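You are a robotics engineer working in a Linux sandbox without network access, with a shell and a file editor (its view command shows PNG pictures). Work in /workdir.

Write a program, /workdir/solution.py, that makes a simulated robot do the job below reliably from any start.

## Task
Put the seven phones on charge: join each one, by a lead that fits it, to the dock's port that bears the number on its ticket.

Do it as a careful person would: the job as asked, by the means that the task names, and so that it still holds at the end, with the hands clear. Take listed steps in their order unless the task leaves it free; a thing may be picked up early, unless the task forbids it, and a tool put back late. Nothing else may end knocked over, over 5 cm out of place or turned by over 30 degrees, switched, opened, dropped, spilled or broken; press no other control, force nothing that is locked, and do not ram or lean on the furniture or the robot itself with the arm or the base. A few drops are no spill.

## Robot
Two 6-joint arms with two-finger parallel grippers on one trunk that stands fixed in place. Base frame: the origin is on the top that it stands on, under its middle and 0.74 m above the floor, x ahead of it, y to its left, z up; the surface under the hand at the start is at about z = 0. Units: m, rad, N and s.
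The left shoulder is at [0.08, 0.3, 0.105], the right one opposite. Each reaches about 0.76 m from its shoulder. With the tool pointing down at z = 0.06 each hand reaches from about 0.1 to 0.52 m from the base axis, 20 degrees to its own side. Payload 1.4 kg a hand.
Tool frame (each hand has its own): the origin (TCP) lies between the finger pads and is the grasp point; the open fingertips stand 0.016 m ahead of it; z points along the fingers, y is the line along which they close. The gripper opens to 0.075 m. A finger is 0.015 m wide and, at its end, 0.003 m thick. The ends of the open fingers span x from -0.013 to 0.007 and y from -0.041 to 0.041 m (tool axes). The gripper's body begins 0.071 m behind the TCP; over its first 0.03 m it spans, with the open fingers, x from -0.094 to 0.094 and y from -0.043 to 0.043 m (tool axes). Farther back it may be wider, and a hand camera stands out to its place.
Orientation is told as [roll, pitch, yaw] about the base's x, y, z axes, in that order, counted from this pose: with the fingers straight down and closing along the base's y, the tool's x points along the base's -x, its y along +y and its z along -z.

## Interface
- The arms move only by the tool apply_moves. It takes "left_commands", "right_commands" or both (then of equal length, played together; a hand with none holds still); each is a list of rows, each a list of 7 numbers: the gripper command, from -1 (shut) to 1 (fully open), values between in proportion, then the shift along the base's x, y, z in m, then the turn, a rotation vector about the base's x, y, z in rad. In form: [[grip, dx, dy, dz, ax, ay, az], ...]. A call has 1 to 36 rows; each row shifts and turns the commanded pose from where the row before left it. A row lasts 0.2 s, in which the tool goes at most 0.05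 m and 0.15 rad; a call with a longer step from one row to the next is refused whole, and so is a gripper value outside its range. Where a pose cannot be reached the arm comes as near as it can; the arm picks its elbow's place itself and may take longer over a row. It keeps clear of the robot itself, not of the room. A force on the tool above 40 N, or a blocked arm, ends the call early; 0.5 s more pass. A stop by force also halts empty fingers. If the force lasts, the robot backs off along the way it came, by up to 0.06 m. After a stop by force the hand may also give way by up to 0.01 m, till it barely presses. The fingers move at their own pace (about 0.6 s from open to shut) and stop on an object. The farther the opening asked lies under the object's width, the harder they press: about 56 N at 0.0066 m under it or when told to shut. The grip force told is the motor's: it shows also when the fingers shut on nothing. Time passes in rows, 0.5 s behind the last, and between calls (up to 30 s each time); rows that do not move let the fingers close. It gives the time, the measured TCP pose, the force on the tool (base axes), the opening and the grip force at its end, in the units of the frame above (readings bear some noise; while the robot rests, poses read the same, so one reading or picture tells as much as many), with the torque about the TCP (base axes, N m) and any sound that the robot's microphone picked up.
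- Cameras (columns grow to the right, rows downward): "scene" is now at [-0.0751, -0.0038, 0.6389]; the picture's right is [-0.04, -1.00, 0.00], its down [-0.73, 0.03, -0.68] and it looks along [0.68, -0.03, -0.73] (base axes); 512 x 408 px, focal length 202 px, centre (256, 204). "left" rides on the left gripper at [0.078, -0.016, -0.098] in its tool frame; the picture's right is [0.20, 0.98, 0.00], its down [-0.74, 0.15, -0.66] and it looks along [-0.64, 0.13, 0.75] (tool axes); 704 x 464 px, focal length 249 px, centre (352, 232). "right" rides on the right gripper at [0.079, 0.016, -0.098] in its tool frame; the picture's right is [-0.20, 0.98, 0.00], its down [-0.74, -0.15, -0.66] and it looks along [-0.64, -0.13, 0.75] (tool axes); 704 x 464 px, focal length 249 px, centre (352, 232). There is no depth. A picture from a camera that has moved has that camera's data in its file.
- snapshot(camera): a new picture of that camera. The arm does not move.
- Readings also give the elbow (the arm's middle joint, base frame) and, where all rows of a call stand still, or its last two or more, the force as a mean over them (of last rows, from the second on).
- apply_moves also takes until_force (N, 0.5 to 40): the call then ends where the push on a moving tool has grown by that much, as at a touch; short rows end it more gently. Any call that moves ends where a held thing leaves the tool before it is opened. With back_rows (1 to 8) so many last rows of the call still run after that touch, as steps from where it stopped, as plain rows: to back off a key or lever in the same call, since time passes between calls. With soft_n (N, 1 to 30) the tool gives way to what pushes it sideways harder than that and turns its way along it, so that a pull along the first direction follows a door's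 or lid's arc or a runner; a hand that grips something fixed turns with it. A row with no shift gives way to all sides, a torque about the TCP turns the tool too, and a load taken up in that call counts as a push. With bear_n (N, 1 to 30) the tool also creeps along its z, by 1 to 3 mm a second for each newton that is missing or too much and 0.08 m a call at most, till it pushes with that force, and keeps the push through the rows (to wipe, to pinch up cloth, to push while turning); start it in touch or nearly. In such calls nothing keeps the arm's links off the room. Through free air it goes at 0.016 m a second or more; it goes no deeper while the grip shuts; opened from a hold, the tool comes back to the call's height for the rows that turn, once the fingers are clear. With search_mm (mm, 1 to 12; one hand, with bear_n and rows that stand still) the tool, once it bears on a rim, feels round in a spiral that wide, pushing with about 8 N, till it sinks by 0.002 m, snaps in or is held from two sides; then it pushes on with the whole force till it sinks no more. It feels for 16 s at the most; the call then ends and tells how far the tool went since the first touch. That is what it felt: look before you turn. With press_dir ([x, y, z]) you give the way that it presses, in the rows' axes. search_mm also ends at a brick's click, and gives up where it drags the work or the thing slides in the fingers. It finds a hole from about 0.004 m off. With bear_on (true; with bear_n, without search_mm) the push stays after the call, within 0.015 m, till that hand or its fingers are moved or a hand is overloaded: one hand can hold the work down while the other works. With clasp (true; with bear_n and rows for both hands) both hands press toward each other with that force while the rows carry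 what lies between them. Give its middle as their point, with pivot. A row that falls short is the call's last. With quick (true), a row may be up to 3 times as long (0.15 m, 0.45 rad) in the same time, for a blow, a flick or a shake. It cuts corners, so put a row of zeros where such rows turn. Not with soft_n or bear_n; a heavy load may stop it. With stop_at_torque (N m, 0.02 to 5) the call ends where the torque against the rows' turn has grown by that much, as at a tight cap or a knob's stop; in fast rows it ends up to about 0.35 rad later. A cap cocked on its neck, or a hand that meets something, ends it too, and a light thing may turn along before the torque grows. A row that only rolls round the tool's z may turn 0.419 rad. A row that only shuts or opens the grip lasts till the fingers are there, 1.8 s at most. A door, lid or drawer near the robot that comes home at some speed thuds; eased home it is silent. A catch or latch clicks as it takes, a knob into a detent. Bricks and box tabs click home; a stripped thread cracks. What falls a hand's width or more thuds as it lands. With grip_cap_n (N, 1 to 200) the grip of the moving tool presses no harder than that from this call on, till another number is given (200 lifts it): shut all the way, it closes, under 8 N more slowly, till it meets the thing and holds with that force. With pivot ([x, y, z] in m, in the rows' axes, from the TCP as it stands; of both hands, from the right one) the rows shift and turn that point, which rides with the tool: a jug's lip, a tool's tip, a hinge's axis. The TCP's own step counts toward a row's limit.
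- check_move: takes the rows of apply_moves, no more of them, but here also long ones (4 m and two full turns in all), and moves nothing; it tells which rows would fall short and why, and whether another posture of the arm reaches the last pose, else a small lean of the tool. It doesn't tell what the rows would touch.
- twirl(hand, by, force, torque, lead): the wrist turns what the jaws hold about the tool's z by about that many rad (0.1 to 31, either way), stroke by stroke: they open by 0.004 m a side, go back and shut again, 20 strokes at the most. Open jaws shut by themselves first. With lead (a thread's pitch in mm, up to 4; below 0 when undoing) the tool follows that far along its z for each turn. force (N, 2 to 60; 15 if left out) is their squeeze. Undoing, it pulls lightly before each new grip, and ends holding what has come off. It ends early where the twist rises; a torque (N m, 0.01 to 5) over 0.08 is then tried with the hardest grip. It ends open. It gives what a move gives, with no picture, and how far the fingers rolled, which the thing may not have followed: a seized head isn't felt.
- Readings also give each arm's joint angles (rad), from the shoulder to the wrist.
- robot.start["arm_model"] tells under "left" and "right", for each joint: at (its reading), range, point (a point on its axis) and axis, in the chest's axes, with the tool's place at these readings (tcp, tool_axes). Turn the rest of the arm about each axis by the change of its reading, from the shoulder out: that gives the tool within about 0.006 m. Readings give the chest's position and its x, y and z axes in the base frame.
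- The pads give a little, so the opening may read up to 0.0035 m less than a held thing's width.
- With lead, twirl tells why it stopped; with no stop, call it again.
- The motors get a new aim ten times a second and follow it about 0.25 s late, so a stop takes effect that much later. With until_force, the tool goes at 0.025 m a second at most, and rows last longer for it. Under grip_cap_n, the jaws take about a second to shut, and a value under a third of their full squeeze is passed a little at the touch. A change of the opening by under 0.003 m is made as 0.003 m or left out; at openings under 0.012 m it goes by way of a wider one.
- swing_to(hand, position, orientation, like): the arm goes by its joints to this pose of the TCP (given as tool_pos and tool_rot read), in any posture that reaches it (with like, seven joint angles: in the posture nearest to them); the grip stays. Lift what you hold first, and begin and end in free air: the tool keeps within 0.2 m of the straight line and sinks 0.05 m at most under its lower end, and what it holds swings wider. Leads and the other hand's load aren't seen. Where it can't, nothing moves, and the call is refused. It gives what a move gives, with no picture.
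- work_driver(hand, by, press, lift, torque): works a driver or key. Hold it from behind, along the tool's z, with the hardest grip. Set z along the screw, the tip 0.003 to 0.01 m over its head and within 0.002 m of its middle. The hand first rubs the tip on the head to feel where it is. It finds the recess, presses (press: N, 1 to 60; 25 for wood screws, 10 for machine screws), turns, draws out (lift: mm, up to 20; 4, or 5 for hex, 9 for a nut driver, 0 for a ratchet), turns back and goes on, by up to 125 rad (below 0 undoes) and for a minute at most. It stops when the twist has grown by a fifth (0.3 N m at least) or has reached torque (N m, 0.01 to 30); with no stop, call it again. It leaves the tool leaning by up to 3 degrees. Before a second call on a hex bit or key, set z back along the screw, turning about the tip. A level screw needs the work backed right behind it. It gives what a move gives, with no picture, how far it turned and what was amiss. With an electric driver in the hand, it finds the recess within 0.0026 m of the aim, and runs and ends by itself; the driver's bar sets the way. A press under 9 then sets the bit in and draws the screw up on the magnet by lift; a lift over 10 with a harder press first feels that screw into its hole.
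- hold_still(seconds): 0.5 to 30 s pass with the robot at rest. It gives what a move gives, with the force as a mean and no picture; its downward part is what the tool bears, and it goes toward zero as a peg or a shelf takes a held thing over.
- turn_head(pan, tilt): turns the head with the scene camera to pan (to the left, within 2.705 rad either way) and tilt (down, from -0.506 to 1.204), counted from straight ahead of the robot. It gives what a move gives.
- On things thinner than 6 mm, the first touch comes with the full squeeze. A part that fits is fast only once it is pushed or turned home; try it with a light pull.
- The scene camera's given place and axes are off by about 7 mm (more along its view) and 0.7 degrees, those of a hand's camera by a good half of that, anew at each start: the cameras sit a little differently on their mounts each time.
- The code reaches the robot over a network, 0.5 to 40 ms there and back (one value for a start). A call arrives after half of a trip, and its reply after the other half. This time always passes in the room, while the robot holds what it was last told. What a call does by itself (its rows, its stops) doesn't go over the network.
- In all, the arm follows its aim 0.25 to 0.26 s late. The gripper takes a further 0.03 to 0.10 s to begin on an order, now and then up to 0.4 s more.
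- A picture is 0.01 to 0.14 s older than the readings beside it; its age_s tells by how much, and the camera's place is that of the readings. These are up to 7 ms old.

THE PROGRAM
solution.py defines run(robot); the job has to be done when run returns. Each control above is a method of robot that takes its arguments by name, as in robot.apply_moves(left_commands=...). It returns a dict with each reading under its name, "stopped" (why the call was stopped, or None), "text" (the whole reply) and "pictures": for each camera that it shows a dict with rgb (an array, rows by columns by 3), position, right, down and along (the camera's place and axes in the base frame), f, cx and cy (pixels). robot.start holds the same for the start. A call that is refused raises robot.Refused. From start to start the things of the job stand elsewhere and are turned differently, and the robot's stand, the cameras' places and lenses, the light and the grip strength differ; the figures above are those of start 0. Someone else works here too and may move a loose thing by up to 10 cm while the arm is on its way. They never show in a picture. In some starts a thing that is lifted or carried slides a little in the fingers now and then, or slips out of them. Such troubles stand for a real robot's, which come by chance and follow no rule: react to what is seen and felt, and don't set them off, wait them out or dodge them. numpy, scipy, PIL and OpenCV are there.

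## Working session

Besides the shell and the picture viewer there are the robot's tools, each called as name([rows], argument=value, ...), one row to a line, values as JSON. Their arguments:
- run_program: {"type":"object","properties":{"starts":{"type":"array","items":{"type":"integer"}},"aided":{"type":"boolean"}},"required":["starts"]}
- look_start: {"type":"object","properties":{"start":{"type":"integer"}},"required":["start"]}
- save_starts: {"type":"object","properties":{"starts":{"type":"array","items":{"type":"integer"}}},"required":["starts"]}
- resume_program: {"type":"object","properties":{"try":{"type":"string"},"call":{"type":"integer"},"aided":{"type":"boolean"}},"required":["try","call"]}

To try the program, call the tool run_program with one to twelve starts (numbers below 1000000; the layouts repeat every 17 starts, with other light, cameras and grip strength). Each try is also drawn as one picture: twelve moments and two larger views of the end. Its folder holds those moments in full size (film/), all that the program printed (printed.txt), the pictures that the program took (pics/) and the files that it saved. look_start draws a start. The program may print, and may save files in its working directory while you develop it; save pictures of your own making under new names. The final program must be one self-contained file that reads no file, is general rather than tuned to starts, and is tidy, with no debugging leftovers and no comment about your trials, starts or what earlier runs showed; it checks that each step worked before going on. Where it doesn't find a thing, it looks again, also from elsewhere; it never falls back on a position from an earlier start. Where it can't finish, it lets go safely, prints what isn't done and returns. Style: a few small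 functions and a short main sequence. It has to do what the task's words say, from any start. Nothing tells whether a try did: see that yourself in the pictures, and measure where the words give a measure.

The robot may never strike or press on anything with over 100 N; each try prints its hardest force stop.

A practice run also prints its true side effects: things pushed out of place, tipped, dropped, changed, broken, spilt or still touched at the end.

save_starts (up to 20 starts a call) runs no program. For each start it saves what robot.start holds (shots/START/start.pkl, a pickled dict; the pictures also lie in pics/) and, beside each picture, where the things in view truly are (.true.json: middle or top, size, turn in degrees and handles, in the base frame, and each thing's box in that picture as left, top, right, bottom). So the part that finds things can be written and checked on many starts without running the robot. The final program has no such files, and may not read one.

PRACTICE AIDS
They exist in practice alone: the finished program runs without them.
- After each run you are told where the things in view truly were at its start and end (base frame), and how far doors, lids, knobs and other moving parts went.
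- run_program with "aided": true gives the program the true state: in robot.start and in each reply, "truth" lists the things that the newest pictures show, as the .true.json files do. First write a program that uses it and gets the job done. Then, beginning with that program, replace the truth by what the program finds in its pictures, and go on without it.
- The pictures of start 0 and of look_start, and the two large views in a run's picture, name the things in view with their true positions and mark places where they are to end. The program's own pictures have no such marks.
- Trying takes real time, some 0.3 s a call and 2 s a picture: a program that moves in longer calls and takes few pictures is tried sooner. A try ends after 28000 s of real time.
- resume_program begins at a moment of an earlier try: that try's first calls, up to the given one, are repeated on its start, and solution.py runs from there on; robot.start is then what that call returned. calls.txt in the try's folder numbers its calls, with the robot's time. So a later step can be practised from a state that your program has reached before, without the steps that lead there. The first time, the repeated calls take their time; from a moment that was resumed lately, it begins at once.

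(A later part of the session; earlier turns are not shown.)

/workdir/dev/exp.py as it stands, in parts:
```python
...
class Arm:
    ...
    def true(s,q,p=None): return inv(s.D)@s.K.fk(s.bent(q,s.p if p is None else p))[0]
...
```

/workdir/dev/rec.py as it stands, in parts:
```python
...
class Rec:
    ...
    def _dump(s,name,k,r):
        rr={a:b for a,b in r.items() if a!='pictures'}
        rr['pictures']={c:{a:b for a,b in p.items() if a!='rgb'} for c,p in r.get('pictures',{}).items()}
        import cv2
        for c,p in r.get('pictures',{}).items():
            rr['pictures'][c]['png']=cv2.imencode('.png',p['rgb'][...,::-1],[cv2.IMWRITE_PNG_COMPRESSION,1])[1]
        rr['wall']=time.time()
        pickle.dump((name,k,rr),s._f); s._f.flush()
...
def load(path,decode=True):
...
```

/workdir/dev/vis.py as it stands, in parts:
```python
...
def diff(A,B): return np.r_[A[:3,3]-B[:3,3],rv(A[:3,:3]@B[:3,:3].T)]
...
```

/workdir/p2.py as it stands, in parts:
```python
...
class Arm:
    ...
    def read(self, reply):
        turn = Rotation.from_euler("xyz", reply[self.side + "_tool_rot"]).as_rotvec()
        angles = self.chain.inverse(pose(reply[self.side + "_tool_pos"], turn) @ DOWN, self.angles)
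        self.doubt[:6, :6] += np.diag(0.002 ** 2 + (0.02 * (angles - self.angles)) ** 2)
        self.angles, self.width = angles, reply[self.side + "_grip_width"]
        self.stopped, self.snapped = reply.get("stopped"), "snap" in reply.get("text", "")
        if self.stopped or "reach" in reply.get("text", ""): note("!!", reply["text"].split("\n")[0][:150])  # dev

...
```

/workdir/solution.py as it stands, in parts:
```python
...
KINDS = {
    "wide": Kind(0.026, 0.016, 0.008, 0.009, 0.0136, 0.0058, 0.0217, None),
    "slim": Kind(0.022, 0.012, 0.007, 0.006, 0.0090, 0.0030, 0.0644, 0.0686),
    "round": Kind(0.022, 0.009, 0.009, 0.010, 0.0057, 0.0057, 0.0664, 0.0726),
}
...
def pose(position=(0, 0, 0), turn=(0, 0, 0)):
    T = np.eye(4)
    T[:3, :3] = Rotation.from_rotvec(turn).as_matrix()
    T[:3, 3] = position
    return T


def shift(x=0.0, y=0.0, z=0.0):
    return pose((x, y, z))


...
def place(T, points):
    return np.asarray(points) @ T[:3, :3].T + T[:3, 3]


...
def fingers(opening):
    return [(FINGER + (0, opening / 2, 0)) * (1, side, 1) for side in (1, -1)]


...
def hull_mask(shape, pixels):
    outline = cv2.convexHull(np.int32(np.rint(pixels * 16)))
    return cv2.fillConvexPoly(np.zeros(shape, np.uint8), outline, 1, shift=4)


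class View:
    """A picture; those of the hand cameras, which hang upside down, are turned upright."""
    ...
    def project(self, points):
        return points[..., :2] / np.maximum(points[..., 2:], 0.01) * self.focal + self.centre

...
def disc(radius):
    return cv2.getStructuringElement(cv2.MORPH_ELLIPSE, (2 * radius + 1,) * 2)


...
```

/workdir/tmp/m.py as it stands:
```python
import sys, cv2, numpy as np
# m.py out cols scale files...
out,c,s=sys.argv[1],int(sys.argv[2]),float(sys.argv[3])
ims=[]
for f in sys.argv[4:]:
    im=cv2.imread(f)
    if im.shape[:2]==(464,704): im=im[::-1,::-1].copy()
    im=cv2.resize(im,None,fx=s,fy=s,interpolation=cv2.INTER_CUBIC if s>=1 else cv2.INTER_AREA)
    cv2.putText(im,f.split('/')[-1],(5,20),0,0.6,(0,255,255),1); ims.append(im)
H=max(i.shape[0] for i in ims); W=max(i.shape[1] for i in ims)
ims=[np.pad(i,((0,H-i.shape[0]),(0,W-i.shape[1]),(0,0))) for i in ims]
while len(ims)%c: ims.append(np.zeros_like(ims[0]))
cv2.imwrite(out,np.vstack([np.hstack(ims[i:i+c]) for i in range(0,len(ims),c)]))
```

```bash
cd /workdir; for s in 0 13; do echo "--- $s"; grep -E "==|SEATED|dock|mount|slim', " runs/011_start$s/printed.txt | cut -c1-110 | head -28; done; grep -v saw runs/011_start13/printed.txt | sed -n 12,75p | cut -c1-140
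```

```text
--- 0
3 4s dock [456 0 0]
15 14s mount left [-7.1 -3. 5.2 0. 0. -0.]
24 14s mount right [2.2 0.8 -0. 0. -0. -0.]
24 14s ['slim', 'slim', 'round', 'slim', 'slim', 'round', 'slim'] [0.2 0.3 -0. 0.1 -0.2 -0.1 -0.3]
27 14s == grey wide try 1 [-47 105 2] to [0 -44 0] ('left', 0, 0.72, True)
179 155s == red wide try 1 [-58 203 15] to [0 220 0] ('left', 0, 0.72, True)
207 191s SEATED red wide
211 191s == blue wide try 1 [-60 27 13] to [0 132 0] ('left', 0, 0.72, True)
239 219s SEATED blue wide
244 219s == green wide try 1 [-77 -264 -20] to [0 -308 0] ('right', 0, 0.72, True)
265 245s SEATED green wide
269 245s == yellow wide try 1 [-95 -158 52] to [0 -132 0] ('right', 0, 0.72, True)
381 326s == black wide try 1 [-106 8 5] to [0 -220 0] ('right', 0, 0.72, True)
387 326s == white wide try 1 [-143 253 -5] to [0 308 0] ('left', 0, 0.72, True)
546 418s == yellow wide try 2 [-68 -102 40] to [0 -132 0] ('right', 0, 0.72, True)
571 480s SEATED yellow wide
575 480s == grey wide try 2 [-103 -79 -52] to [0 -44 0] ('left', 0, 0.72, True)
734 480s == black wide try 2 [-102 14 15] to [0 -220 0] ('right', 0, 0.72, True)
749 480s == white wide try 2 [-24 287 -30] to [0 308 0] ('left', 0, 0.72, True)
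780 642s SEATED white wide
785 642s == grey wide try 3 [-80 -53 -28] to [0 -44 0] ('right', 0, 0.72, True)
790 642s == black wide try 3 [-100 23 10] to [0 -220 0] ('right', 0, 0.72, True)
915 751s == red slim try 1 [-3 220 5] to [-13 264 0] None
936 751s == yellow round try 1 [-129 -228 125] to [-13 -176 0] ('right', 3.141592653589793, 0.3, False)
940 751s == green slim try 1 [-19 -337 -45] to [-13 -264 0] None
942 751s == black slim try 1 [-135 -38 92] to [-13 -88 0] ('right', 0, 0.72, True)
1100 970s == blue slim try 1 [-180 -207 -160] to [-13 0 0] ('right', 3.141592653589793, 0.3, False)
1106 970s == grey round try 1 [-26 -204 28] to [-13 88 0] ('right', 0, 0.72, True)
--- 13
3 4s dock [456 96 0]
15 12s mount left [-3.2 -1.6 3.4 -0. -0. 0.]
24 12s mount right [-6.8 0.7 7.3 0. -0. -0.]
24 12s ['slim', 'slim', 'round', 'slim', 'slim', 'round', 'slim'] [0.2 0.3 -0. 0.1 -0.2 -0.1 -0.3]
27 12s == grey wide try 1 [-35 157 20] to [0 -44 0] ('left', 0, 0.72, True)
181 90s == green wide try 1 [-46 -233 22] to [0 -308 0] ('right', 0, 0.72, True)
209 183s SEATED green wide
213 183s == yellow wide try 1 [-63 -157 20] to [0 -132 0] ('right', 0, 0.72, True)
343 274s == black wide try 1 [-79 -83 -13] to [0 -220 0] ('right', 0, 0.72, True)
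397 330s SEATED black wide
402 330s == blue wide try 1 [-108 -5 70] to [0 132 0] ('right', 0, 0.3, False)
416 362s == white wide try 1 [-95 290 8] to [0 308 0] ('left', 0, 0.72, True)
567 453s SEATED white wide
572 456s == red wide try 1 [-98 196 -43] to [0 220 0] ('left', 0, 0.72, True)
595 488s SEATED red wide
600 488s == yellow wide try 2 [-54 -150 25] to [0 -132 0] ('right', 0, 0.72, True)
605 488s == grey wide try 2 [-115 -10 -47] to [0 -44 0] ('left', 0, 0.72, True)
650 551s SEATED grey wide
654 551s == blue wide try 2 [-131 49 53] to [0 132 0] ('left', 0, 0.3, False)
667 551s == yellow wide try 3 [-54 -150 25] to [0 -132 0] ('right', 0, 0.72, True)
801 673s == blue wide try 3 [-107 158 47] to [0 132 0] ('left', 0, 0.72, True)
805 673s == black slim try 1 [-9 -29 -92] to [-13 -88 0] None
807 673s == blue slim try 1 [-18 -10 35] to [-13 0 0] None
810 673s == green slim try 1 [-33 -270 40] to [-13 -264 0] None
812 673s == yellow round try 1 [-40 -202 -5] to [-13 -176 0] ('right', 0, 0.72, True)
971 786s == grey round try 1 [-10 -44 -5] to [-13 88 0] ('left', 0, 0.72, True)
975 786s == white slim try 1 [-28 199 -32] to [-13 176 0] None
977 786s == red slim try 1 [-4 221 0] to [-13 264 0] None
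15 12s   look left 366 [-0.1 -0.4 -0.4 -0. 0. 0.]
15 12s   look left 261 [-1.1 -0.6 -1. 0.1 -0. 0.]
24 12s mount right [-6.8 0.7 7.3 0. -0. -0.]
24 12s   look right 282 [-2.2 -0.1 -1.3 -1.7 0.8 2.8]
24 12s   look right 285 [-0.8 0.4 1.3 0.1 0.2 -0.]
24 12s   look right 303 [0.6 0.5 1.5 0.1 0.3 -0.]
24 12s   look right 284 [0.3 0.9 0.6 0.1 0.1 0.]
24 12s ['slim', 'slim', 'round', 'slim', 'slim', 'round', 'slim'] [0.2 0.3 -0. 0.1 -0.2 -0.1 -0.3]
27 12s   look left 382 [0.5 0.7 -0.6 -0.1 0.1 -0.]
27 12s == grey wide try 1 [-35 157 20] to [0 -44 0] ('left', 0, 0.72, True)
29 12s   look left 250 [1.4 -1.8 0.1 -0.2 0.3 -0.1]
31 12s   look left 158 [-0.4 0.1 -0. 0. -0. 0.]
34 12s   look left 157 [-0.2 -0.1 0.2 0. -0. 0.]
34 12s   held [17.1 -0.1 -30.4 -0. 41.8 -0.1] width 0.0147 tip z 0.0033
36 12s   look left 309 [-1.5 -0.9 -0.4 0. -0. -0.2]
36 12s    line [-15.5 1.1 -6.3 0.5 1.1 0.1] true [-12.7 1.6 -6. 0. 1. 0.]
38 12s   look left 329 [0.4 0.2 -0.4 0. -0.1 0.2]
38 12s    line [-11.8 -0.9 -2.8 0.1 0.3 0.2] true [-9.7 -0.4 -1.7 0. 0. 0.]
40 12s   look left 324 [-0.2 -0.2 -0.2 0. -0.1 -0.]
40 12s    line [-7.6 0.4 0.7 0.5 -0.7 0.7] true [-5.7 0.9 1.6 0. -1. 1.]
42 12s   look left 323 [0. -0.1 -0.2 -0. -0. 0.]
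42 12s    line [-3.2 -1.6 1.6 0.7 -1.2 1.1] true [-0.7 -1.1 2.6 0. -1. 1.]
44 12s   look left 328 [-0.1 -0. 0. 0. -0.1 0.]
44 12s    line [-2.9 0.1 -0.4 1.2 -1.3 1.3] true [-0.7 0.9 0.6 0. -1. 1.]
46 12s   look left 321 [-0.1 0.2 -0.2 0. -0. 0.]
46 12s    line [-1.5 0.1 -0.7 1.4 -1.4 1.5] true [0.3 0.9 0.6 0. -1. 1.]
48 12s   look left 316 [-0.7 -0.3 0.1 -0. -0. -0.1]
48 12s    line [-1.4 0.1 -0.6 1.7 -1.5 1.5] true [0.3 0.9 0.9 0. -2. 1.]
50 12s   look left 317 [-0.1 -0.1 -0.2 0. -0. -0.]
50 12s    line [-1.5 0.1 -0.6 1.8 -1.5 1.4] true [0.3 0.9 0.6 0. -1. 1.]
52 12s   look left 317 [0.1 -0.2 -0.2 0. -0. -0.]
52 12s    line [-1.1 0. -0.7 2.4 -1.6 1.6] true [1.3 0.9 0.9 0. -2. 1.]
53 85s    push 2 [1.8 0.5 0.4 0.2 -0.3 -0.] [-7.6, 2.8, 0.3] False
54 86s    push 5 [3. 0.9 1.2 0.3 -0.4 0.1] [-7.7, -0.2, 3.7] False
55 87s    push 8 [3.7 1.5 1.6 0.5 -0.3 0.] [-12.6, -0.6, 3.1] False
56 88s    push 12 [4.9 2.2 1.6 0.9 -0.3 0.1] [-18.6, 2.6, 6.2] False
57 89s    push 16 [5.9 2.5 1.7 1.5 -0.2 -0.] [-26.6, 6.0, 9.4] False
58 90s !! t: 89.9
58 90s    push 19 [-8.2 7.7 -6.2 4.3 3.8 -1.5] [-1.6, 2.1, -0.1] False
60 90s   look left 327 [-0.2 0.3 -0.5 0.1 -0. -0.]
60 90s    line [-0.8 -0.4 -1.7 0.5 -1.5 0.4] true [1.2 0.6 1.9 0. -6. 0.]
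62 90s   look left 322 [-0. -0.1 -0.2 -0. -0. 0.]
62 90s    line [-0.7 -0.4 -1.7 0.4 -1.4 0.4] true [1.2 0.6 1.9 0. -6. 0.]
64 90s   look left 328 [0.1 0.1 -0.2 0. -0. 0.]
64 90s    line [-1.1 -0.5 -1.6 0.1 -1.5 0.3] true [1.2 0.6 1.9 0. -6. 0.]
66 90s   look left 327 [0. -0.2 -0.1 -0. 0. 0.]
66 90s    line [-1.7 -0.1 -1.6 -0.2 -1.3 0.3] true [0.2 0.6 1.9 0. -6. 0.]
68 90s   look left 328 [0.1 -0. -0.1 0. -0. 0.]
68 90s    line [-1.7 -0.1 -1.6 -0.2 -1.3 0.3] true [0.2 0.6 1.9 0. -6. 0.]
70 90s   look left 327 [0. 0.1 0.1 -0. -0. 0.]
70 90s    line [-2.3 -0. -0.7 -0.3 -1.2 0.3] true [-0.8 0.6 2.6 0. -5. 0.]
72 90s   look left 324 [0.1 0.3 -0.1 -0. 0. 0.]
72 90s    line [-2.3 1.3 -0.7 -0.3 -1.3 0.7] true [-0.8 1.6 2.6 0. -5. 0.]
74 90s   look left 328 [-0.4 -0.3 -0.3 0. 0. 0.]
74 90s    line [-2.3 1.4 -0.8 -0.5 -1.3 0.7] true [-0.8 1.6 2.6 0. -5. 0.]
76 90s   look left 327 [0.7 0.4 0.3 -0. -0.1 0.1]
76 90s    line [-2.3 1.2 -0.7 -0.5 -1.3 0.7] true [-0.8 1.6 2.6 0. -5. 0.]
78 90s   look left 328 [-0.5 -0.2 -0.3 0. 0.1 -0.1]
78 90s    line [-2.4 0.3 0.3 -0.6 -1.1 0.5] true [-0.7 0.6 3. 0. -3. 0.]
80 90s   look left 332 [-0. -0.3 0.4 -0.1 -0. -0.]
80 90s    line [-2.3 -1.2 -0.1 -0.8 -1. 0.4] true [-0.7 -0.4 2. 0. -3. 0.]
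82 90s   look left 327 [0. 0. -0. -0. 0. -0.]
82 90s    line [-2.2 -0.9 -0.1 -0.7 -1. 0.4] true [-0.7 -0.4 2. 0. -3. 0.]
84 90s   look left 331 [-0.2 -0. 0.1 -0. 0. -0.]
```

```bash
cd /workdir && cat > tmp/an.py <<'E'
import re,sys,glob,numpy as np
np.set_printoptions(precision=1,suppress=True,linewidth=200)
def arrs(l): return [np.array(x.replace(',',' ').split(),float) for x in re.findall(r'\[([-\d\. ,e]+)\]',l)]
def f(a): return '['+' '.join(f'{x:.1f}' for x in a)+']'
for d in sorted(glob.glob(f'runs/{sys.argv[1]}_start*')):
    print(d)
    for part in open(d+'/printed.txt').read().split(' == ')[1:]:
        L=part.split('\n'); E=[]; out=[]; last=None; pushed=False; n=0; held=''
        for l in L:
            if ' held ' in l: held=f(arrs(l)[0][[0,2]])+' w'+l.split('width')[1].replace('0.0','').replace(' tip z ',' z')
            if ' line ' in l:
                a=arrs(l); n+=1; last=a
                if len(a)>1 and not pushed and a[1][0]<-1: E.append(a[1]-a[0])
            if ' push 2 ' in l: pushed=True; out.append(f(last[-1][[0,1,2,4,5]])+('' if len(last)>1 else 'e'))
        if n: print(' '.join(L[0].split()[:2]),L[0].split("('")[1][0],held,'err',f(np.mean(E,0)[[0,1,2,4,5]]) if E else '-',n,len(out),*out[:1],*(['..',out[-1]] if len(out)>1 and 'SEATED' in part else []),'OK' if 'SEATED' in part else 'x')
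E
python tmp/an.py 011; grep -h mount runs/011*/printed.txt | cut -c1-45 | paste - -
```

```text
runs/011_start0
grey wide l [17.1 -30.4] w 148 z034 err [0.3 0.2 1.3 -0.5 -0.9] 56 3 [0.3 1.4 1.1 -2.0 0.0] x
red wide l [18.5 -31.5] w 148 z034 err [-0.2 1.5 1.4 -0.7 1.4] 8 1 [-0.7 2.3 0.9 -2.0 3.0] OK
blue wide l [18.0 -30.9] w 148 z032 err [0.5 1.1 0.4 0.1 0.9] 8 1 [-0.7 0.7 0.6 -1.0 1.0] OK
green wide r [15.9 -29.9] w 148 z037 err - 5 1 [-1.1 0.0 -0.6 -0.3 0.4]e OK
yellow wide r [16.6 -30.3] w 148 z037 err - 34 5 [-1.1 -0.6 0.1 -1.3 -1.5]e x
white wide l [14.0 -29.9] w 148 z05 err [4.5 2.3 4.3 -2.3 3.0] 70 0 x
yellow wide r [17.3 -31.0] w 148 z036 err [-0.2 0.2 0.8 -0.3 0.2] 6 1 [-1.7 0.1 0.6 -1.0 -1.0] OK
grey wide l [14.5 -29.1] w 148 z041 err [1.8 0.4 1.1 3.0 -0.7] 70 0 x
white wide l [15.8 -29.0] w 148 z031 err [0.8 0.4 0.6 -0.7 -0.1] 10 1 [0.3 0.4 0.3 0.0 0.0] OK
black wide r [15.4 -30.0] w 151 z041 err [0.8 -1.6 11.5 -16.4 -2.1] 43 4 [-0.9 -0.2 14.4 -21.0 -2.0] x
black slim r [13.3 -28.1] w 112 z037 err [0.4 0.4 0.9 -0.3 0.8] 66 2 [-1.2 0.6 1.0 -1.0 1.0] x
grey round r [7.6 -26.3] w 078 z069 err [-35.6 1.0 -1.3 1.5 179.3] 23 1 [-36.1 -0.4 -1.5 0.1 178.7] OK
white slim l [11.1 -27.2] w 112 z045 err [1.3 0.5 2.5 1.3 -0.3] 21 1 [-0.2 -0.4 1.7 3.0 1.0] OK
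runs/011_start12
blue wide l [16.5 -30.3] w 148 z036 err [-0.1 0.6 0.9 -0.8 -0.1] 41 5 [-0.7 0.9 0.6 -1.0 1.0] x
red wide l [16.8 -29.3] w 148 z028 err [1.0 0.7 0.1 -0.4 -0.3] 6 1 [-0.7 -0.4 0.6 -1.0 0.0] OK
black wide r [17.5 -30.8] w 147 z035 err [-0.6 0.8 1.8 -0.4 1.2] 9 1 [-0.7 1.9 1.6 -1.0 1.0] OK
green wide r [17.8 -31.2] w 147 z037 err - 5 1 [0.0 0.4 0.5 0.2 0.0]e OK
grey wide r [16.7 -31.0] w 15 z039 err [-0.4 1.6 1.9 -0.9 2.3] 55 3 [-1.7 1.9 2.2 -3.0 1.0] x
white wide l [14.4 -29.8] w 15 z047 err [-1.4 0.4 2.4 -1.0 -0.9] 5 1 [-1.7 0.6 1.6 -1.0 0.0] OK
grey wide r [16.5 -30.1] w 15 z036 err [-7.1 0.9 10.0 -14.3 0.8] 40 4 [-7.3 1.6 10.6 -15.0 0.0] x
yellow wide r [16.2 -29.6] w 148 z033 err - 6 1 [-1.2 -0.3 -0.8 -0.7 -1.4]e OK
grey wide r [17.6 -31.0] w 15 z036 err [-6.3 1.2 10.3 -13.2 1.1] 50 3 [-5.3 1.6 10.8 -15.0 0.0] x
yellow round r [9.9 -26.9] w 081 z06 err - 7 1 [-0.3 -0.1 -0.3 -0.6 -0.5]e OK
blue slim r [13.1 -26.8] w 111 z028 err [1.5 1.1 0.0 0.4 1.7] 70 0 x
white slim l [14.4 -27.0] w 112 z022 err [1.0 0.7 -0.0 0.1 0.1] 42 5 [-0.2 0.9 -0.2 -1.0 1.0] x
white slim l [13.9 -28.1] w 111 z034 err [1.3 1.3 0.5 0.1 1.1] 70 0 x
blue slim r [10.2 -29.5] w 112 z067 err [1.1 -0.3 -0.2 4.3 -0.7] 56 2 [-0.2 0.1 -0.1 3.0 -2.0] x
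white slim l [14.4 -27.8] w 111 z029 err [0.8 -0.3 0.5 -1.0 -1.2] 36 5 [-0.2 -0.4 -0.2 -1.0 0.0] x
runs/011_start13
grey wide l [17.1 -30.4] w 147 z033 err [2.3 0.5 0.8 -0.2 0.0] 65 1 [1.3 0.9 0.9 -2.0 1.0] x
green wide r [17.0 -30.3] w 147 z034 err - 8 1 [-1.1 -0.1 0.0 -0.7 -1.1]e OK
yellow wide r [16.7 -29.9] w 147 z033 err [0.2 0.7 0.3 0.2 0.4] 47 3 [-0.7 1.3 0.9 -2.0 -1.0] x
black wide r [15.7 -29.8] w 147 z039 err [0.6 0.8 1.6 -0.3 0.9] 20 1 [-0.7 0.6 2.4 -1.0 0.0] OK
white wide l [15.8 -30.2] w 147 z039 err [1.5 1.5 1.7 -0.4 1.1] 67 1 [0.3 1.0 -0.0 1.0 -2.0] OK
red wide l [16.6 -29.9] w 147 z035 err [-0.6 0.8 1.0 0.1 -0.4] 5 1 [-0.7 0.6 0.3 0.0 0.0] OK
grey wide l [16.7 -30.9] w 147 z041 err [-0.5 1.4 0.2 6.4 1.0] 13 2 [-0.8 1.2 0.8 5.0 2.0] .. [-0.7 1.6 2.5 2.0 0.0] OK
yellow wide r [15.3 -29.1] w 147 z037 err [1.8 1.3 0.9 -0.3 1.2] 42 5 [1.3 1.6 0.6 -1.0 0.0] x
yellow round r [8.4 -26.1] w 08 z061 err - 70 0 x
runs/011_start9
grey wide r [18.6 -31.7] w 149 z034 err [6.2 -5.7 0.1 0.4 -2.8] 48 3 [0.3 -2.1 -0.2 1.0 -2.0] x
green wide r [14.8 -30.8] w 147 z051 err - 70 0 x
black wide r [16.8 -32.0] w 148 z048 err [-9.6 0.1 3.1 -0.7 -0.2] 61 1 [-10.7 0.5 4.1 -2.0 0.0] x
blue wide r [15.8 -31.8] w 148 z053 err [8.1 0.5 0.4 -0.1 -1.4] 70 0 x
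red wide l [16.9 -30.1] w 148 z034 err [-0.2 1.0 0.9 0.2 0.4] 12 1 [-0.7 0.8 0.3 0.0 1.0] OK
grey wide r [16.3 -30.8] w 151 z043 err [-10.3 3.8 15.4 -23.1 2.1] 29 5 [-10.2 3.8 15.4 -24.0 1.0] x
green wide r [13.3 -29.1] w 149 z048 err - 34 5 [-0.8 0.8 -0.1 -0.9 0.2]e x
black wide r [15.3 -28.6] w 147 z032 err [5.4 -1.0 0.3 -0.4 0.7] 38 4 [3.3 0.2 2.0 -3.0 -1.0] x
blue wide r [16.2 -30.8] w 148 z045 err [-8.9 -1.5 2.1 7.1 1.0] 47 3 [-8.8 0.2 2.5 6.0 -1.0] x
grey wide r [16.4 -28.7] w 149 z025 err [-4.1 0.1 7.6 -11.2 -0.5] 49 4 [-5.1 0.2 6.9 -12.0 -1.0] x
green wide r [16.3 -30.6] w 148 z042 err - 42 5 [0.2 0.2 0.4 -0.8 0.9]e x
green slim r [13.2 -27.5] w 112 z033 err - 5 1 [-0.9 0.8 -0.1 0.3 2.7]e OK
white slim l [12.6 -27.5] w 112 z037 err [0.4 0.7 0.8 0.7 -0.5] 61 1 [-0.2 -0.5 0.1 2.0 0.0] x
red slim l [12.1 -28.0] w 112 z043 err [-0.8 0.4 2.6 0.4 -0.3] 19 1 [-1.2 0.5 1.4 0.0 0.0] OK
white slim l [12.8 -27.6] w 112 z036 err [-0.1 0.8 0.2 0.9 -0.0] 42 1 [-1.2 0.5 -1.2 4.0 0.0] OK
15 14s mount left [-7.1 -3. 5.2 0. 0. -0.]	24 14s mount right [2.2 0.8 -0. 0. -0. -0.]
12 4s mount left [4. 1.8 -1.8 -0. 0. 0.]	21 4s mount right [-0.3 2.8 -2.8 0. -0. 0.]
15 12s mount left [-3.2 -1.6 3.4 -0. -0. 0.]	24 12s mount right [-6.8 0.7 7.3 0. -0. -0.]
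15 14s mount left [-1.9 -2.4 1.5 -0. 0. 0.]	24 34s mount right [-1.1 -0.2 2.6 0. -0. -0.]
33 34s mount left [-1.9 -2.5 1.5 -0. 0. 0.]	45 102s mount right [-1.1 -0.2 2.6 0. -0. -0.
```

```bash
cd /workdir && cat > tmp/an2.py <<'E'
import re,sys,glob,numpy as np
def arrs(l): return [np.array(x.replace(',',' ').split(),float) for x in re.findall(r'\[([-\d\. ,e]+)\]',l)]
def f(a): return '['+' '.join(f'{x:.1f}' for x in a)+']'
for d in sorted(glob.glob(f'runs/{sys.argv[1]}_start*')):
    for part in open(d+'/printed.txt').read().split(' == ')[1:]:
        L=part.split('\n'); last=None; cur=None; k=0
        for l in L+[' line []']:
            if ' line ' in l:
                if cur and len(last)>1 and np.abs(last[1][:3]).max()<2.1 and np.abs(last[1][1:3]).max()<1.3 and k<2: print(d[14:],*L[0].split()[:2],f(last[1][[0,1,2,4,5]]),'r%.0f'%last[0][3],*cur); k+=1
                last=arrs(l); cur=None
            if ' push ' in l:
                a=arrs(l); cur=(cur or ['#'+l.split()[0]])+[f"{a[0][0]:.1f}/{-a[1][0]:.0f}"+('*' if 'True' in l else '')]
E
python tmp/an2.py 011; python - <<'E'
import sys; sys.path.insert(0,'/workdir/dev')
from rec import load
import collections,re
c=collections.Counter()
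for s in (0,9,12,13):
    L=load(f'/workdir/runs/011_start{s}/log.pkl',False)
    for i,(n,k,r) in enumerate(L):
        if r.get('stopped'):
            c[re.sub(r'\d+|left|right','',r['stopped'])[:80]]+=1
            m=re.search(r'(\d+) N',r['stopped'])
            if m and int(m.group(1))>50: print(s,i,r['stopped'])
    w=[r['wall'] for n,k,r in L]; import numpy as np
    dw=np.diff(w); sn=np.array([n=='snapshot' for n,k,r in L[1:]]); print(s,w[0]%1e5,w[-1]-w[0],np.median(dw[sn]),dw[sn].sum(),np.median(dw[~sn]),dw[~sn].sum())
print(c)
E
```

```text
0 blue wide [-0.7 0.7 0.6 -1.0 1.0] r0 #235 2.7/0 4.9/9 7.5/10 13.6/19*
0 yellow wide [-1.7 0.1 0.6 -1.0 -1.0] r-1 #566 2.5/3 4.8/9 7.3/14 10.6/16 13.9/28*
0 white wide [0.3 0.4 0.3 0.0 0.0] r1 #777 2.8/7 5.4/9 11.0/10*
0 black slim [-1.2 0.6 1.0 -1.0 1.0] r1 #1032 0.5/3 1.1/10 2.0/14 2.8/18
12 blue wide [-0.7 0.9 0.6 -1.0 1.0] r0 #44 2.0/1 3.9/6 5.8/14 7.5/23 8.8/26 11.1/30 16.1/34 7.5/2
12 red wide [-0.7 -0.4 0.6 -1.0 0.0] r1 #173 2.4/6 3.9/7 6.8/16 12.0/20*
12 white slim [-0.2 0.9 -0.2 -1.0 1.0] r1 #953 1.2/7 2.9/12 4.3/11 5.4/23 7.7/33 9.1/32 6.7/-3
12 blue slim [-0.2 0.1 -0.1 3.0 -2.0] r-3 #1296 1.1/6 2.2/11 3.8/11 4.9/18 6.2/26 6.9/30 -4.1/0
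12 blue slim [-0.2 -0.6 0.1 3.0 -1.0] r0 #1342 0.6/3 1.4/7 2.3/11 3.3/17
12 white slim [-0.2 -0.4 -0.2 -1.0 0.0] r2 #1439 1.1/2 2.1/8 4.3/13 6.6/19 7.9/26 5.0/-2
13 grey wide [1.3 0.9 0.9 -2.0 1.0] r2 #53 1.8/8 3.0/8 3.7/13 4.9/19 5.9/27 -8.2/2
13 white wide [0.3 1.0 -0.0 1.0 -2.0] r-1 #563 0.9/6 1.6/10 5.7/14 11.3/20*
13 red wide [-0.7 0.6 0.3 0.0 0.0] r0 #591 2.1/2 4.1/6 7.3/16 12.8/27*
13 grey wide [-0.8 1.2 0.8 5.0 2.0] r1 #625 2.8/3 5.5/5 6.7/14 8.6/18 9.6/25 10.6/25 5.3/-2
9 red wide [-0.7 0.8 0.3 0.0 1.0] r1 #675 2.5/-0 4.4/7 6.9/15 12.9/20*
9 white slim [-0.2 -0.5 0.1 2.0 0.0] r-0 #1672 1.4/-1 2.2/10 2.6/12 3.5/16 4.5/28 6.7/23 11.0/32 -7.1/2
9 white slim [-1.2 0.5 -1.2 4.0 0.0] r1 #1847 2.3/6 4.2/10 6.4/14 11.1/22*
0 813 stopped in row 2 (right hand): the force on the tool passed its limit at 76 N (the readings are from after the stop); the commanded pose is now the measured one
0 5833.201573371887 3585.025496482849 1.1399052143096924 643.0386927127838 2.6477102041244507 2941.9868037700653
9 5833.097797393799 4376.371515989304 1.116657018661499 883.748735666275 2.2874975204467773 3492.6227803230286
12 5832.253785610199 3252.9338052272797 1.0617763996124268 658.3779451847076 2.1771042346954346 2594.555860042572
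13 5832.963254213333 2642.6602392196655 1.089760661125183 500.17465233802795 2.200187921524048 2142.4855868816376
Counter({'stopped in row  ( hand): the force on the tool passed its limit at  N (the readi': 75, 'stopped in row  ( hand): the arm was blocked (forearm on something outside); the': 38, 'stopped in row  ( hand): the arm was blocked; the commanded pose is now the meas': 8})
```

```bash
cd /workdir && grep -l search_mm runs/*/solution.py runs/*/calls.txt; for d in $(grep -l search_mm runs/*/solution.py | xargs -n1 dirname); do grep -h search_mm $d/solution.py | cut -c1-250; grep -h -i -E "spiral|sank|first touch|felt" $d/printed.txt | cut -c1-420; done | head -30; python - <<'E'
import sys; sys.path.insert(0,'/workdir/dev')
from rec import load
for s in (0,9,12,13):
    L=load(f'/workdir/runs/011_start{s}/log.pkl',False); last=-99
    for i,(n,k,r) in enumerate(L):
        if r.get('stopped') and 'forearm' in r['stopped']:
            h='left' if 'left' in r['stopped'] else 'right'
            if i-last>100: print(s,i,r['stopped'][:40],r[h+'_tool_pos'],r[h+'_tool_rot'],r[h+'_joint angles'])
            last=i
E
grep -v -e saw runs/011_start0/printed.txt | grep -E "^(79[0-9]|80[0-9]|81[0-3]) " | grep -v look | cut -c1-130
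```

```text
9 16 stopped in row 15 (left hand): the arm w [0.2833, 0.4309, 0.1688] [0.014, -0.278, -0.016] [-0.529, -0.12, 0.0, 1.749, 1.265, 1.442, -0.525]
9 689 stopped in row 3 (left hand): the arm wa [0.2543, 0.4144, 0.1818] [-0.08, -0.181, -0.087] [-0.545, -0.108, 0.0, 1.682, 1.468, 1.398, -0.63]
9 796 stopped in row 3 (left hand): the arm wa [0.249, 0.4126, 0.1795] [-0.105, -0.153, -0.06] [-0.555, -0.098, 0.0, 1.686, 1.489, 1.396, -0.618]
9 907 stopped in row 3 (left hand): the arm wa [0.2357, 0.4045, 0.1819] [-0.141, -0.105, -0.079] [-0.553, -0.098, 0.0, 1.684, 1.555, 1.395, -0.639]
9 1034 stopped in row 11 (left hand): the arm w [0.2639, 0.4204, 0.1787] [-0.045, -0.215, -0.07] [-0.539, -0.113, 0.0, 1.7, 1.403, 1.412, -0.602]
9 1171 stopped in row 3 (left hand): the arm wa [0.2441, 0.4081, 0.1827] [-0.113, -0.134, -0.075] [-0.545, -0.101, 0.0, 1.679, 1.522, 1.4, -0.623]
9 1309 stopped in row 3 (left hand): the arm wa [0.2455, 0.4081, 0.1813] [-0.115, -0.143, -0.077] [-0.546, -0.103, 0.0, 1.684, 1.511, 1.393, -0.625]
9 1436 stopped in row 3 (left hand): the arm wa [0.2497, 0.4123, 0.1798] [-0.103, -0.154, -0.066] [-0.55, -0.098, 0.0, 1.684, 1.489, 1.398, -0.62]
9 1684 stopped in row 14 (left hand): the arm w [0.2687, 0.4209, 0.1812] [-0.042, -0.239, -0.052] [-0.541, -0.115, 0.0, 1.691, 1.389, 1.403, -0.583]
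9 1854 stopped in row 12 (left hand): the arm w [0.2815, 0.4253, 0.1784] [-0.019, -0.277, -0.061] [-0.532, -0.108, 0.0, 1.7, 1.33, 1.401, -0.576]
790 642s == black wide try 3 [-100 23 10] to [0 -220 0] ('right', 0, 0.72, True)
798 642s   held [15.4 -1.8 -30. -0.1 42.2 0.6] width 0.0151 tip z 0.0041
800 642s    line [-14.2 11.2 -8.8 1.8 0.7 2.2] true [-12.7 9.1 -7.7 0. 0. -1.]
802 642s    line [-9.5 10.1 -4.9 1.5 -0.2 1.8] true [-7.7 8.1 -3.4 -0. -1. -1.]
804 642s    line [-4.4 6.7 0.2 0.8 -1. 0.9] true [-2.7 4.8 1.6 -0. -1. -2.]
806 642s    line [-2.7 3.3 -0.5 0. -0.9 0.3] true [-0.7 1.8 0.6 -0. -1. -2.]
808 642s    line [-2.5 1.5 -0.1 -0.2 -1. -0.3] true [-0.7 0.5 1.9 -0.1 -2. -3.]
810 642s    line [-2.5 1.1 -0.2 -0.6 -1. -0.4] true [-0.7 -0.5 0.6 -0. -1. -3.]
812 642s    line [-2.4 1.1 -0.1 -0.6 -1.1 -0.4] true [-0.7 -0.5 1.6 -0. -1. -3.]
813 693s !! t: 692.6dirname: missing operand
Try 'dirname --help' for more information.
```

```bash
cd /workdir && python - <<'E'
import sys; sys.path.insert(0,'/workdir/dev')
from rec import load
import numpy as np, re, json, glob
np.set_printoptions(precision=1,suppress=True)
L=load(f'/workdir/runs/011_start0/log.pkl',False)
for i in range(803,818):
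    n,k,r=L[i]
    if n=='apply_moves': print(i,np.array(k['right_commands'][0][1:])*1000,r['right_tool_pos'],r['right_wrist_force'],r['right_torque'],r['right_grip_width'])
print([l for l in L[813][2]['text'].split('\n') if not l.startswith(('left','right_','chest'))])
for s in (0,9,12,13):
    L=load(f'/workdir/runs/011_start{s}/log.pkl',False)
    print(s,[int(m.group(1)) for n,k,r in L if r.get('stopped') and (m:=re.search(r'(\d+) N',r['stopped']))])
for s in range(17):
    j=json.load(open(f'shots/{s}/pics/000_scene.true.json')); j=j if isinstance(j,list) else j.get('things',j)
    ys=[t['centre'][1] for t in j if 'plug' in t['name']]; print(s,round(np.mean(ys),2),end='; ')
E
python tmp/m.py tmp/a.png 3 0.8 runs/011_start9/film/0[1-9]*.png; ls runs/*/solution.py | head -20
```

```text
803 [  3.7  -3.2   3.5 -13.7 -14.3 -16. ] [0.4173, -0.2264, 0.0322] [-0.2, 0.7, -0.4] [-0.16, -0.08, -0.22] 0.0151
805 [  2.3  -3.2  -0.3 -15.   -3.2 -14.7] [0.419, -0.2295, 0.0316] [-0.1, 1.8, -0.7] [0.02, 0.06, -0.13] 0.0151
807 [  0.7  -2.8   0.5 -11.4  -3.6 -11.3] [0.4193, -0.2309, 0.0319] [-1.7, -3.9, 3.4] [0.06, -0.14, -0.13] 0.0151
809 [ 0.4 -1.2  0.1 -5.1 -1.3 -5. ] [0.419, -0.2313, 0.0318] [-0.3, 2.7, 0.0] [0.03, 0.01, -0.01] 0.0151
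811 [ 0.5 -0.9  0.1 -3.8 -1.3 -3.8] [0.4192, -0.2313, 0.0319] [0.7, 2.8, 0.8] [0.08, 0.05, -0.2] 0.0151
813 [ 0.4 -0.9  0.1 -3.9 -1.1 -3.8] [0.4078, -0.1544, 0.0326] [-2.5, -1.9, -0.1] [-0.04, -0.08, -0.02] 0.0148
815 [  3.8  -3.1  -0.9 -16.1  -5.5 -17.2] [0.4084, -0.1579, 0.0317] [-1.2, -0.8, 0.1] [0.03, -0.01, 0.01] 0.0148
817 [  3.7  -3.2  -0.  -15.4  -7.4 -17.2] [0.4108, -0.1604, 0.0306] [-0.9, -0.3, 0.5] [0.03, 0.02, 0.04] 0.0148
['t: 692.6', "right joints allow a turn about the tool's z of: [1.745, -2.443]", 'head pan, tilt: [-0.045, 0.824]', 'heard: pop', 'stops so far: 8, the hardest at 76 N', 'stopped in row 2 (right hand): the force on the tool passed its limit at 76 N (the readings are from after the stop); the commanded pose is now the measured one']
0 [40, 40, 40, 40, 43, 40, 76, 43, 44, 42, 46, 40]
9 [40, 40, 40, 40, 40, 40, 40, 42, 40, 41, 41, 41, 46, 43, 40, 40, 46, 42, 43, 43, 40, 40, 40, 40, 40, 42, 41, 40, 40, 40, 42, 41, 40, 40]
12 [43, 40, 40, 40, 40, 40, 40, 43, 42, 40, 40, 40, 40, 41, 40, 40, 42, 40, 40, 40]
13 [40, 40, 40, 40, 40, 40, 40, 40, 40]
0 0.08; 1 0.03; 2 0.08; 3 0.13; 4 0.06; 5 0.01; 6 0.03; 7 0.03; 8 0.17; 9 -0.0; 10 0.06; 11 0.08; 12 0.04; 13 0.19; 14 0.07; 15 0.09; 16 0.07; runs/003_start0/solution.py
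runs/004_start0/solution.py
runs/004_start12/solution.py
runs/004_start13/solution.py
runs/004_start9/solution.py
runs/005_start0/solution.py
runs/007_start0/solution.py
runs/007_start13/solution.py
runs/007_start9/solution.py
runs/008_start0/solution.py
runs/008_start12/solution.py
runs/008_start13/solution.py
runs/008_start9/solution.py
runs/009_start0/solution.py
runs/010_start0/solution.py
runs/010_start12/solution.py
runs/010_start13/solution.py
runs/010_start9/solution.py
runs/011_start0/solution.py
runs/011_start12/solution.py
```

View /workdir/tmp/a.png

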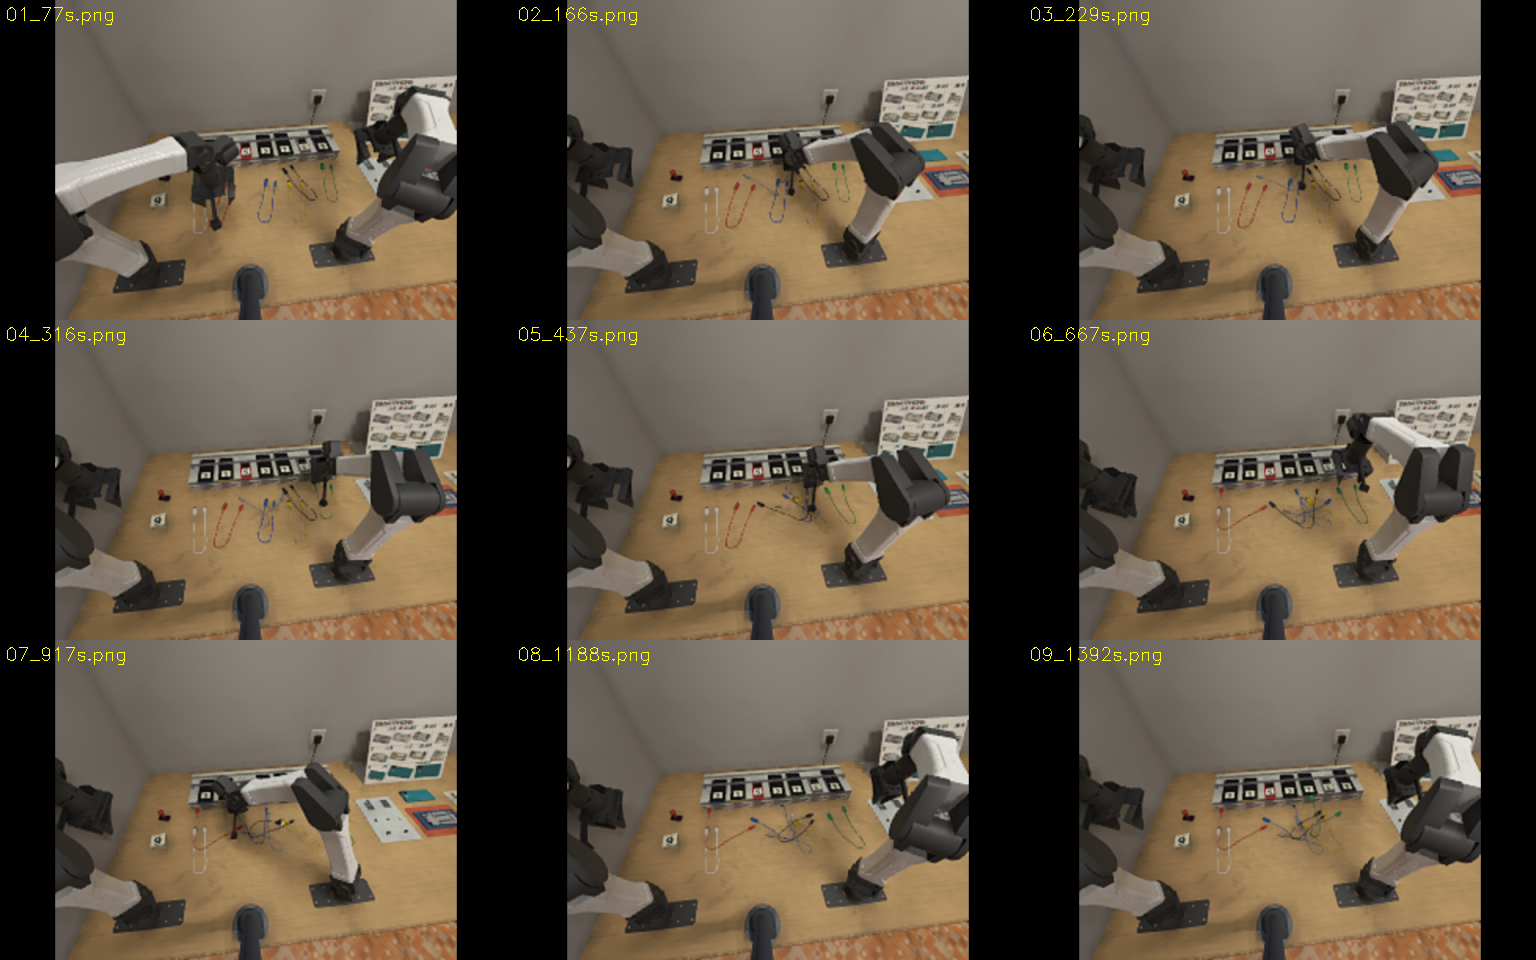

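```bash
cd /workdir && grep -l bear_n runs/*/solution.py; grep -h bear_n runs/*/solution.py | sort -u | cut -c1-220; cat > dev/lg.py <<'E'
import sys,pickle; sys.path.insert(0,'/workdir/dev'); sys.path.insert(0,'/workdir')
from rec import load
import solution as S
from solution import *
class Log:
    def __init__(s,d):
        s.L=load(f'/workdir/runs/{d}/log.pkl',False); s.V={}; s.text=open(f'/workdir/runs/{d}/printed.txt').read().split('\n')
        with open(f'/workdir/runs/{d}/views.pkl','rb') as f:
            while True:
                try: r=pickle.load(f)
                except Exception: break
                s.V[r[0]]=r[1:]
    def view(s,n):
        side,q,cam,mount,w,bias=s.V[n][:6]; p=dict(s.L[n][2]['pictures'][side]); p['rgb']=cv2.imdecode(p['png'],1)[...,::-1]
        v=View(p); v.camera=cam; v.mount=mount; v.side=side; v.width=w; v.angles=q
        for f in fingers(w): v.hidden|=cv2.dilate(hull_mask(v.grey.shape,v.project(place(inv(mount),f))),disc(2))
        return v
    def true(s,n,colour,wide):
        for t in s.L[n][2].get('truth') or []:
            w=t['name'].split()
            if w[-1]=='plug' and w[0]==colour and (w[1]=='wide')==wide:
                k=KINDS[w[1]]
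                return pose(t['centre'],(0,0,np.radians(t['yaw']+90)))@pose(turn=(0,np.radians(90-t['tilt']),0))@shift((k.length-k.pin)/2)
    def jobs(s):
        for part in '\n'.join(s.text).split(' == ')[1:]:
            L=part.split('\n'); yield L[0].split()[:2],L
def crop(v,centre,r=(40,35),k=4,txt=''):
    x,y=np.int32(centre); im=np.pad(v.rgb,((200,200),(200,200),(0,0)))[200+y-r[1]:200+y+r[1],200+x-r[0]:200+x+r[0]]
    im=cv2.resize(np.uint8(255*(im/255)**.7),None,fx=k,fy=k,interpolation=cv2.INTER_CUBIC)[...,::-1].copy()
    cv2.putText(im,txt,(3,14),0,.5,(0,255,255),1); return im
def sheet(tiles,c,out='/workdir/tmp/a.png'):
    tiles=list(tiles)
    while len(tiles)%c: tiles.append(tiles[0]*0)
    cv2.imwrite(out,np.vstack([np.hstack(tiles[i:i+c]) for i in range(0,len(tiles),c)]))
E
cat > tmp/t6.py <<'E'
import sys; sys.path.insert(0,'dev')
from lg import *
T=[]
for d,idx in (('011_start9',(0,2,3,5,12,13)),('011_start12',(0,1,6,9,10,11))):
    g=Log(d); J=[(c,L) for c,L in g.jobs() if any(' line ' in l for l in L)]
    for i in idx:
        c,L=J[i]; ns=[int([l for l in L if ' held ' in l][0].split()[0]),int([l for l in L if ' line ' in l][2].split()[0])]
        for n in ns:
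            v=g.view(n); T.append(crop(v,v.project(place(inv(v.mount),(0,0,.016))),(36,32),4,f'{d[9:]} {n} {c[0]} {c[1]}'))
sheet(T,6)
E
python tmp/t6.py
```

```text
(no output)
```

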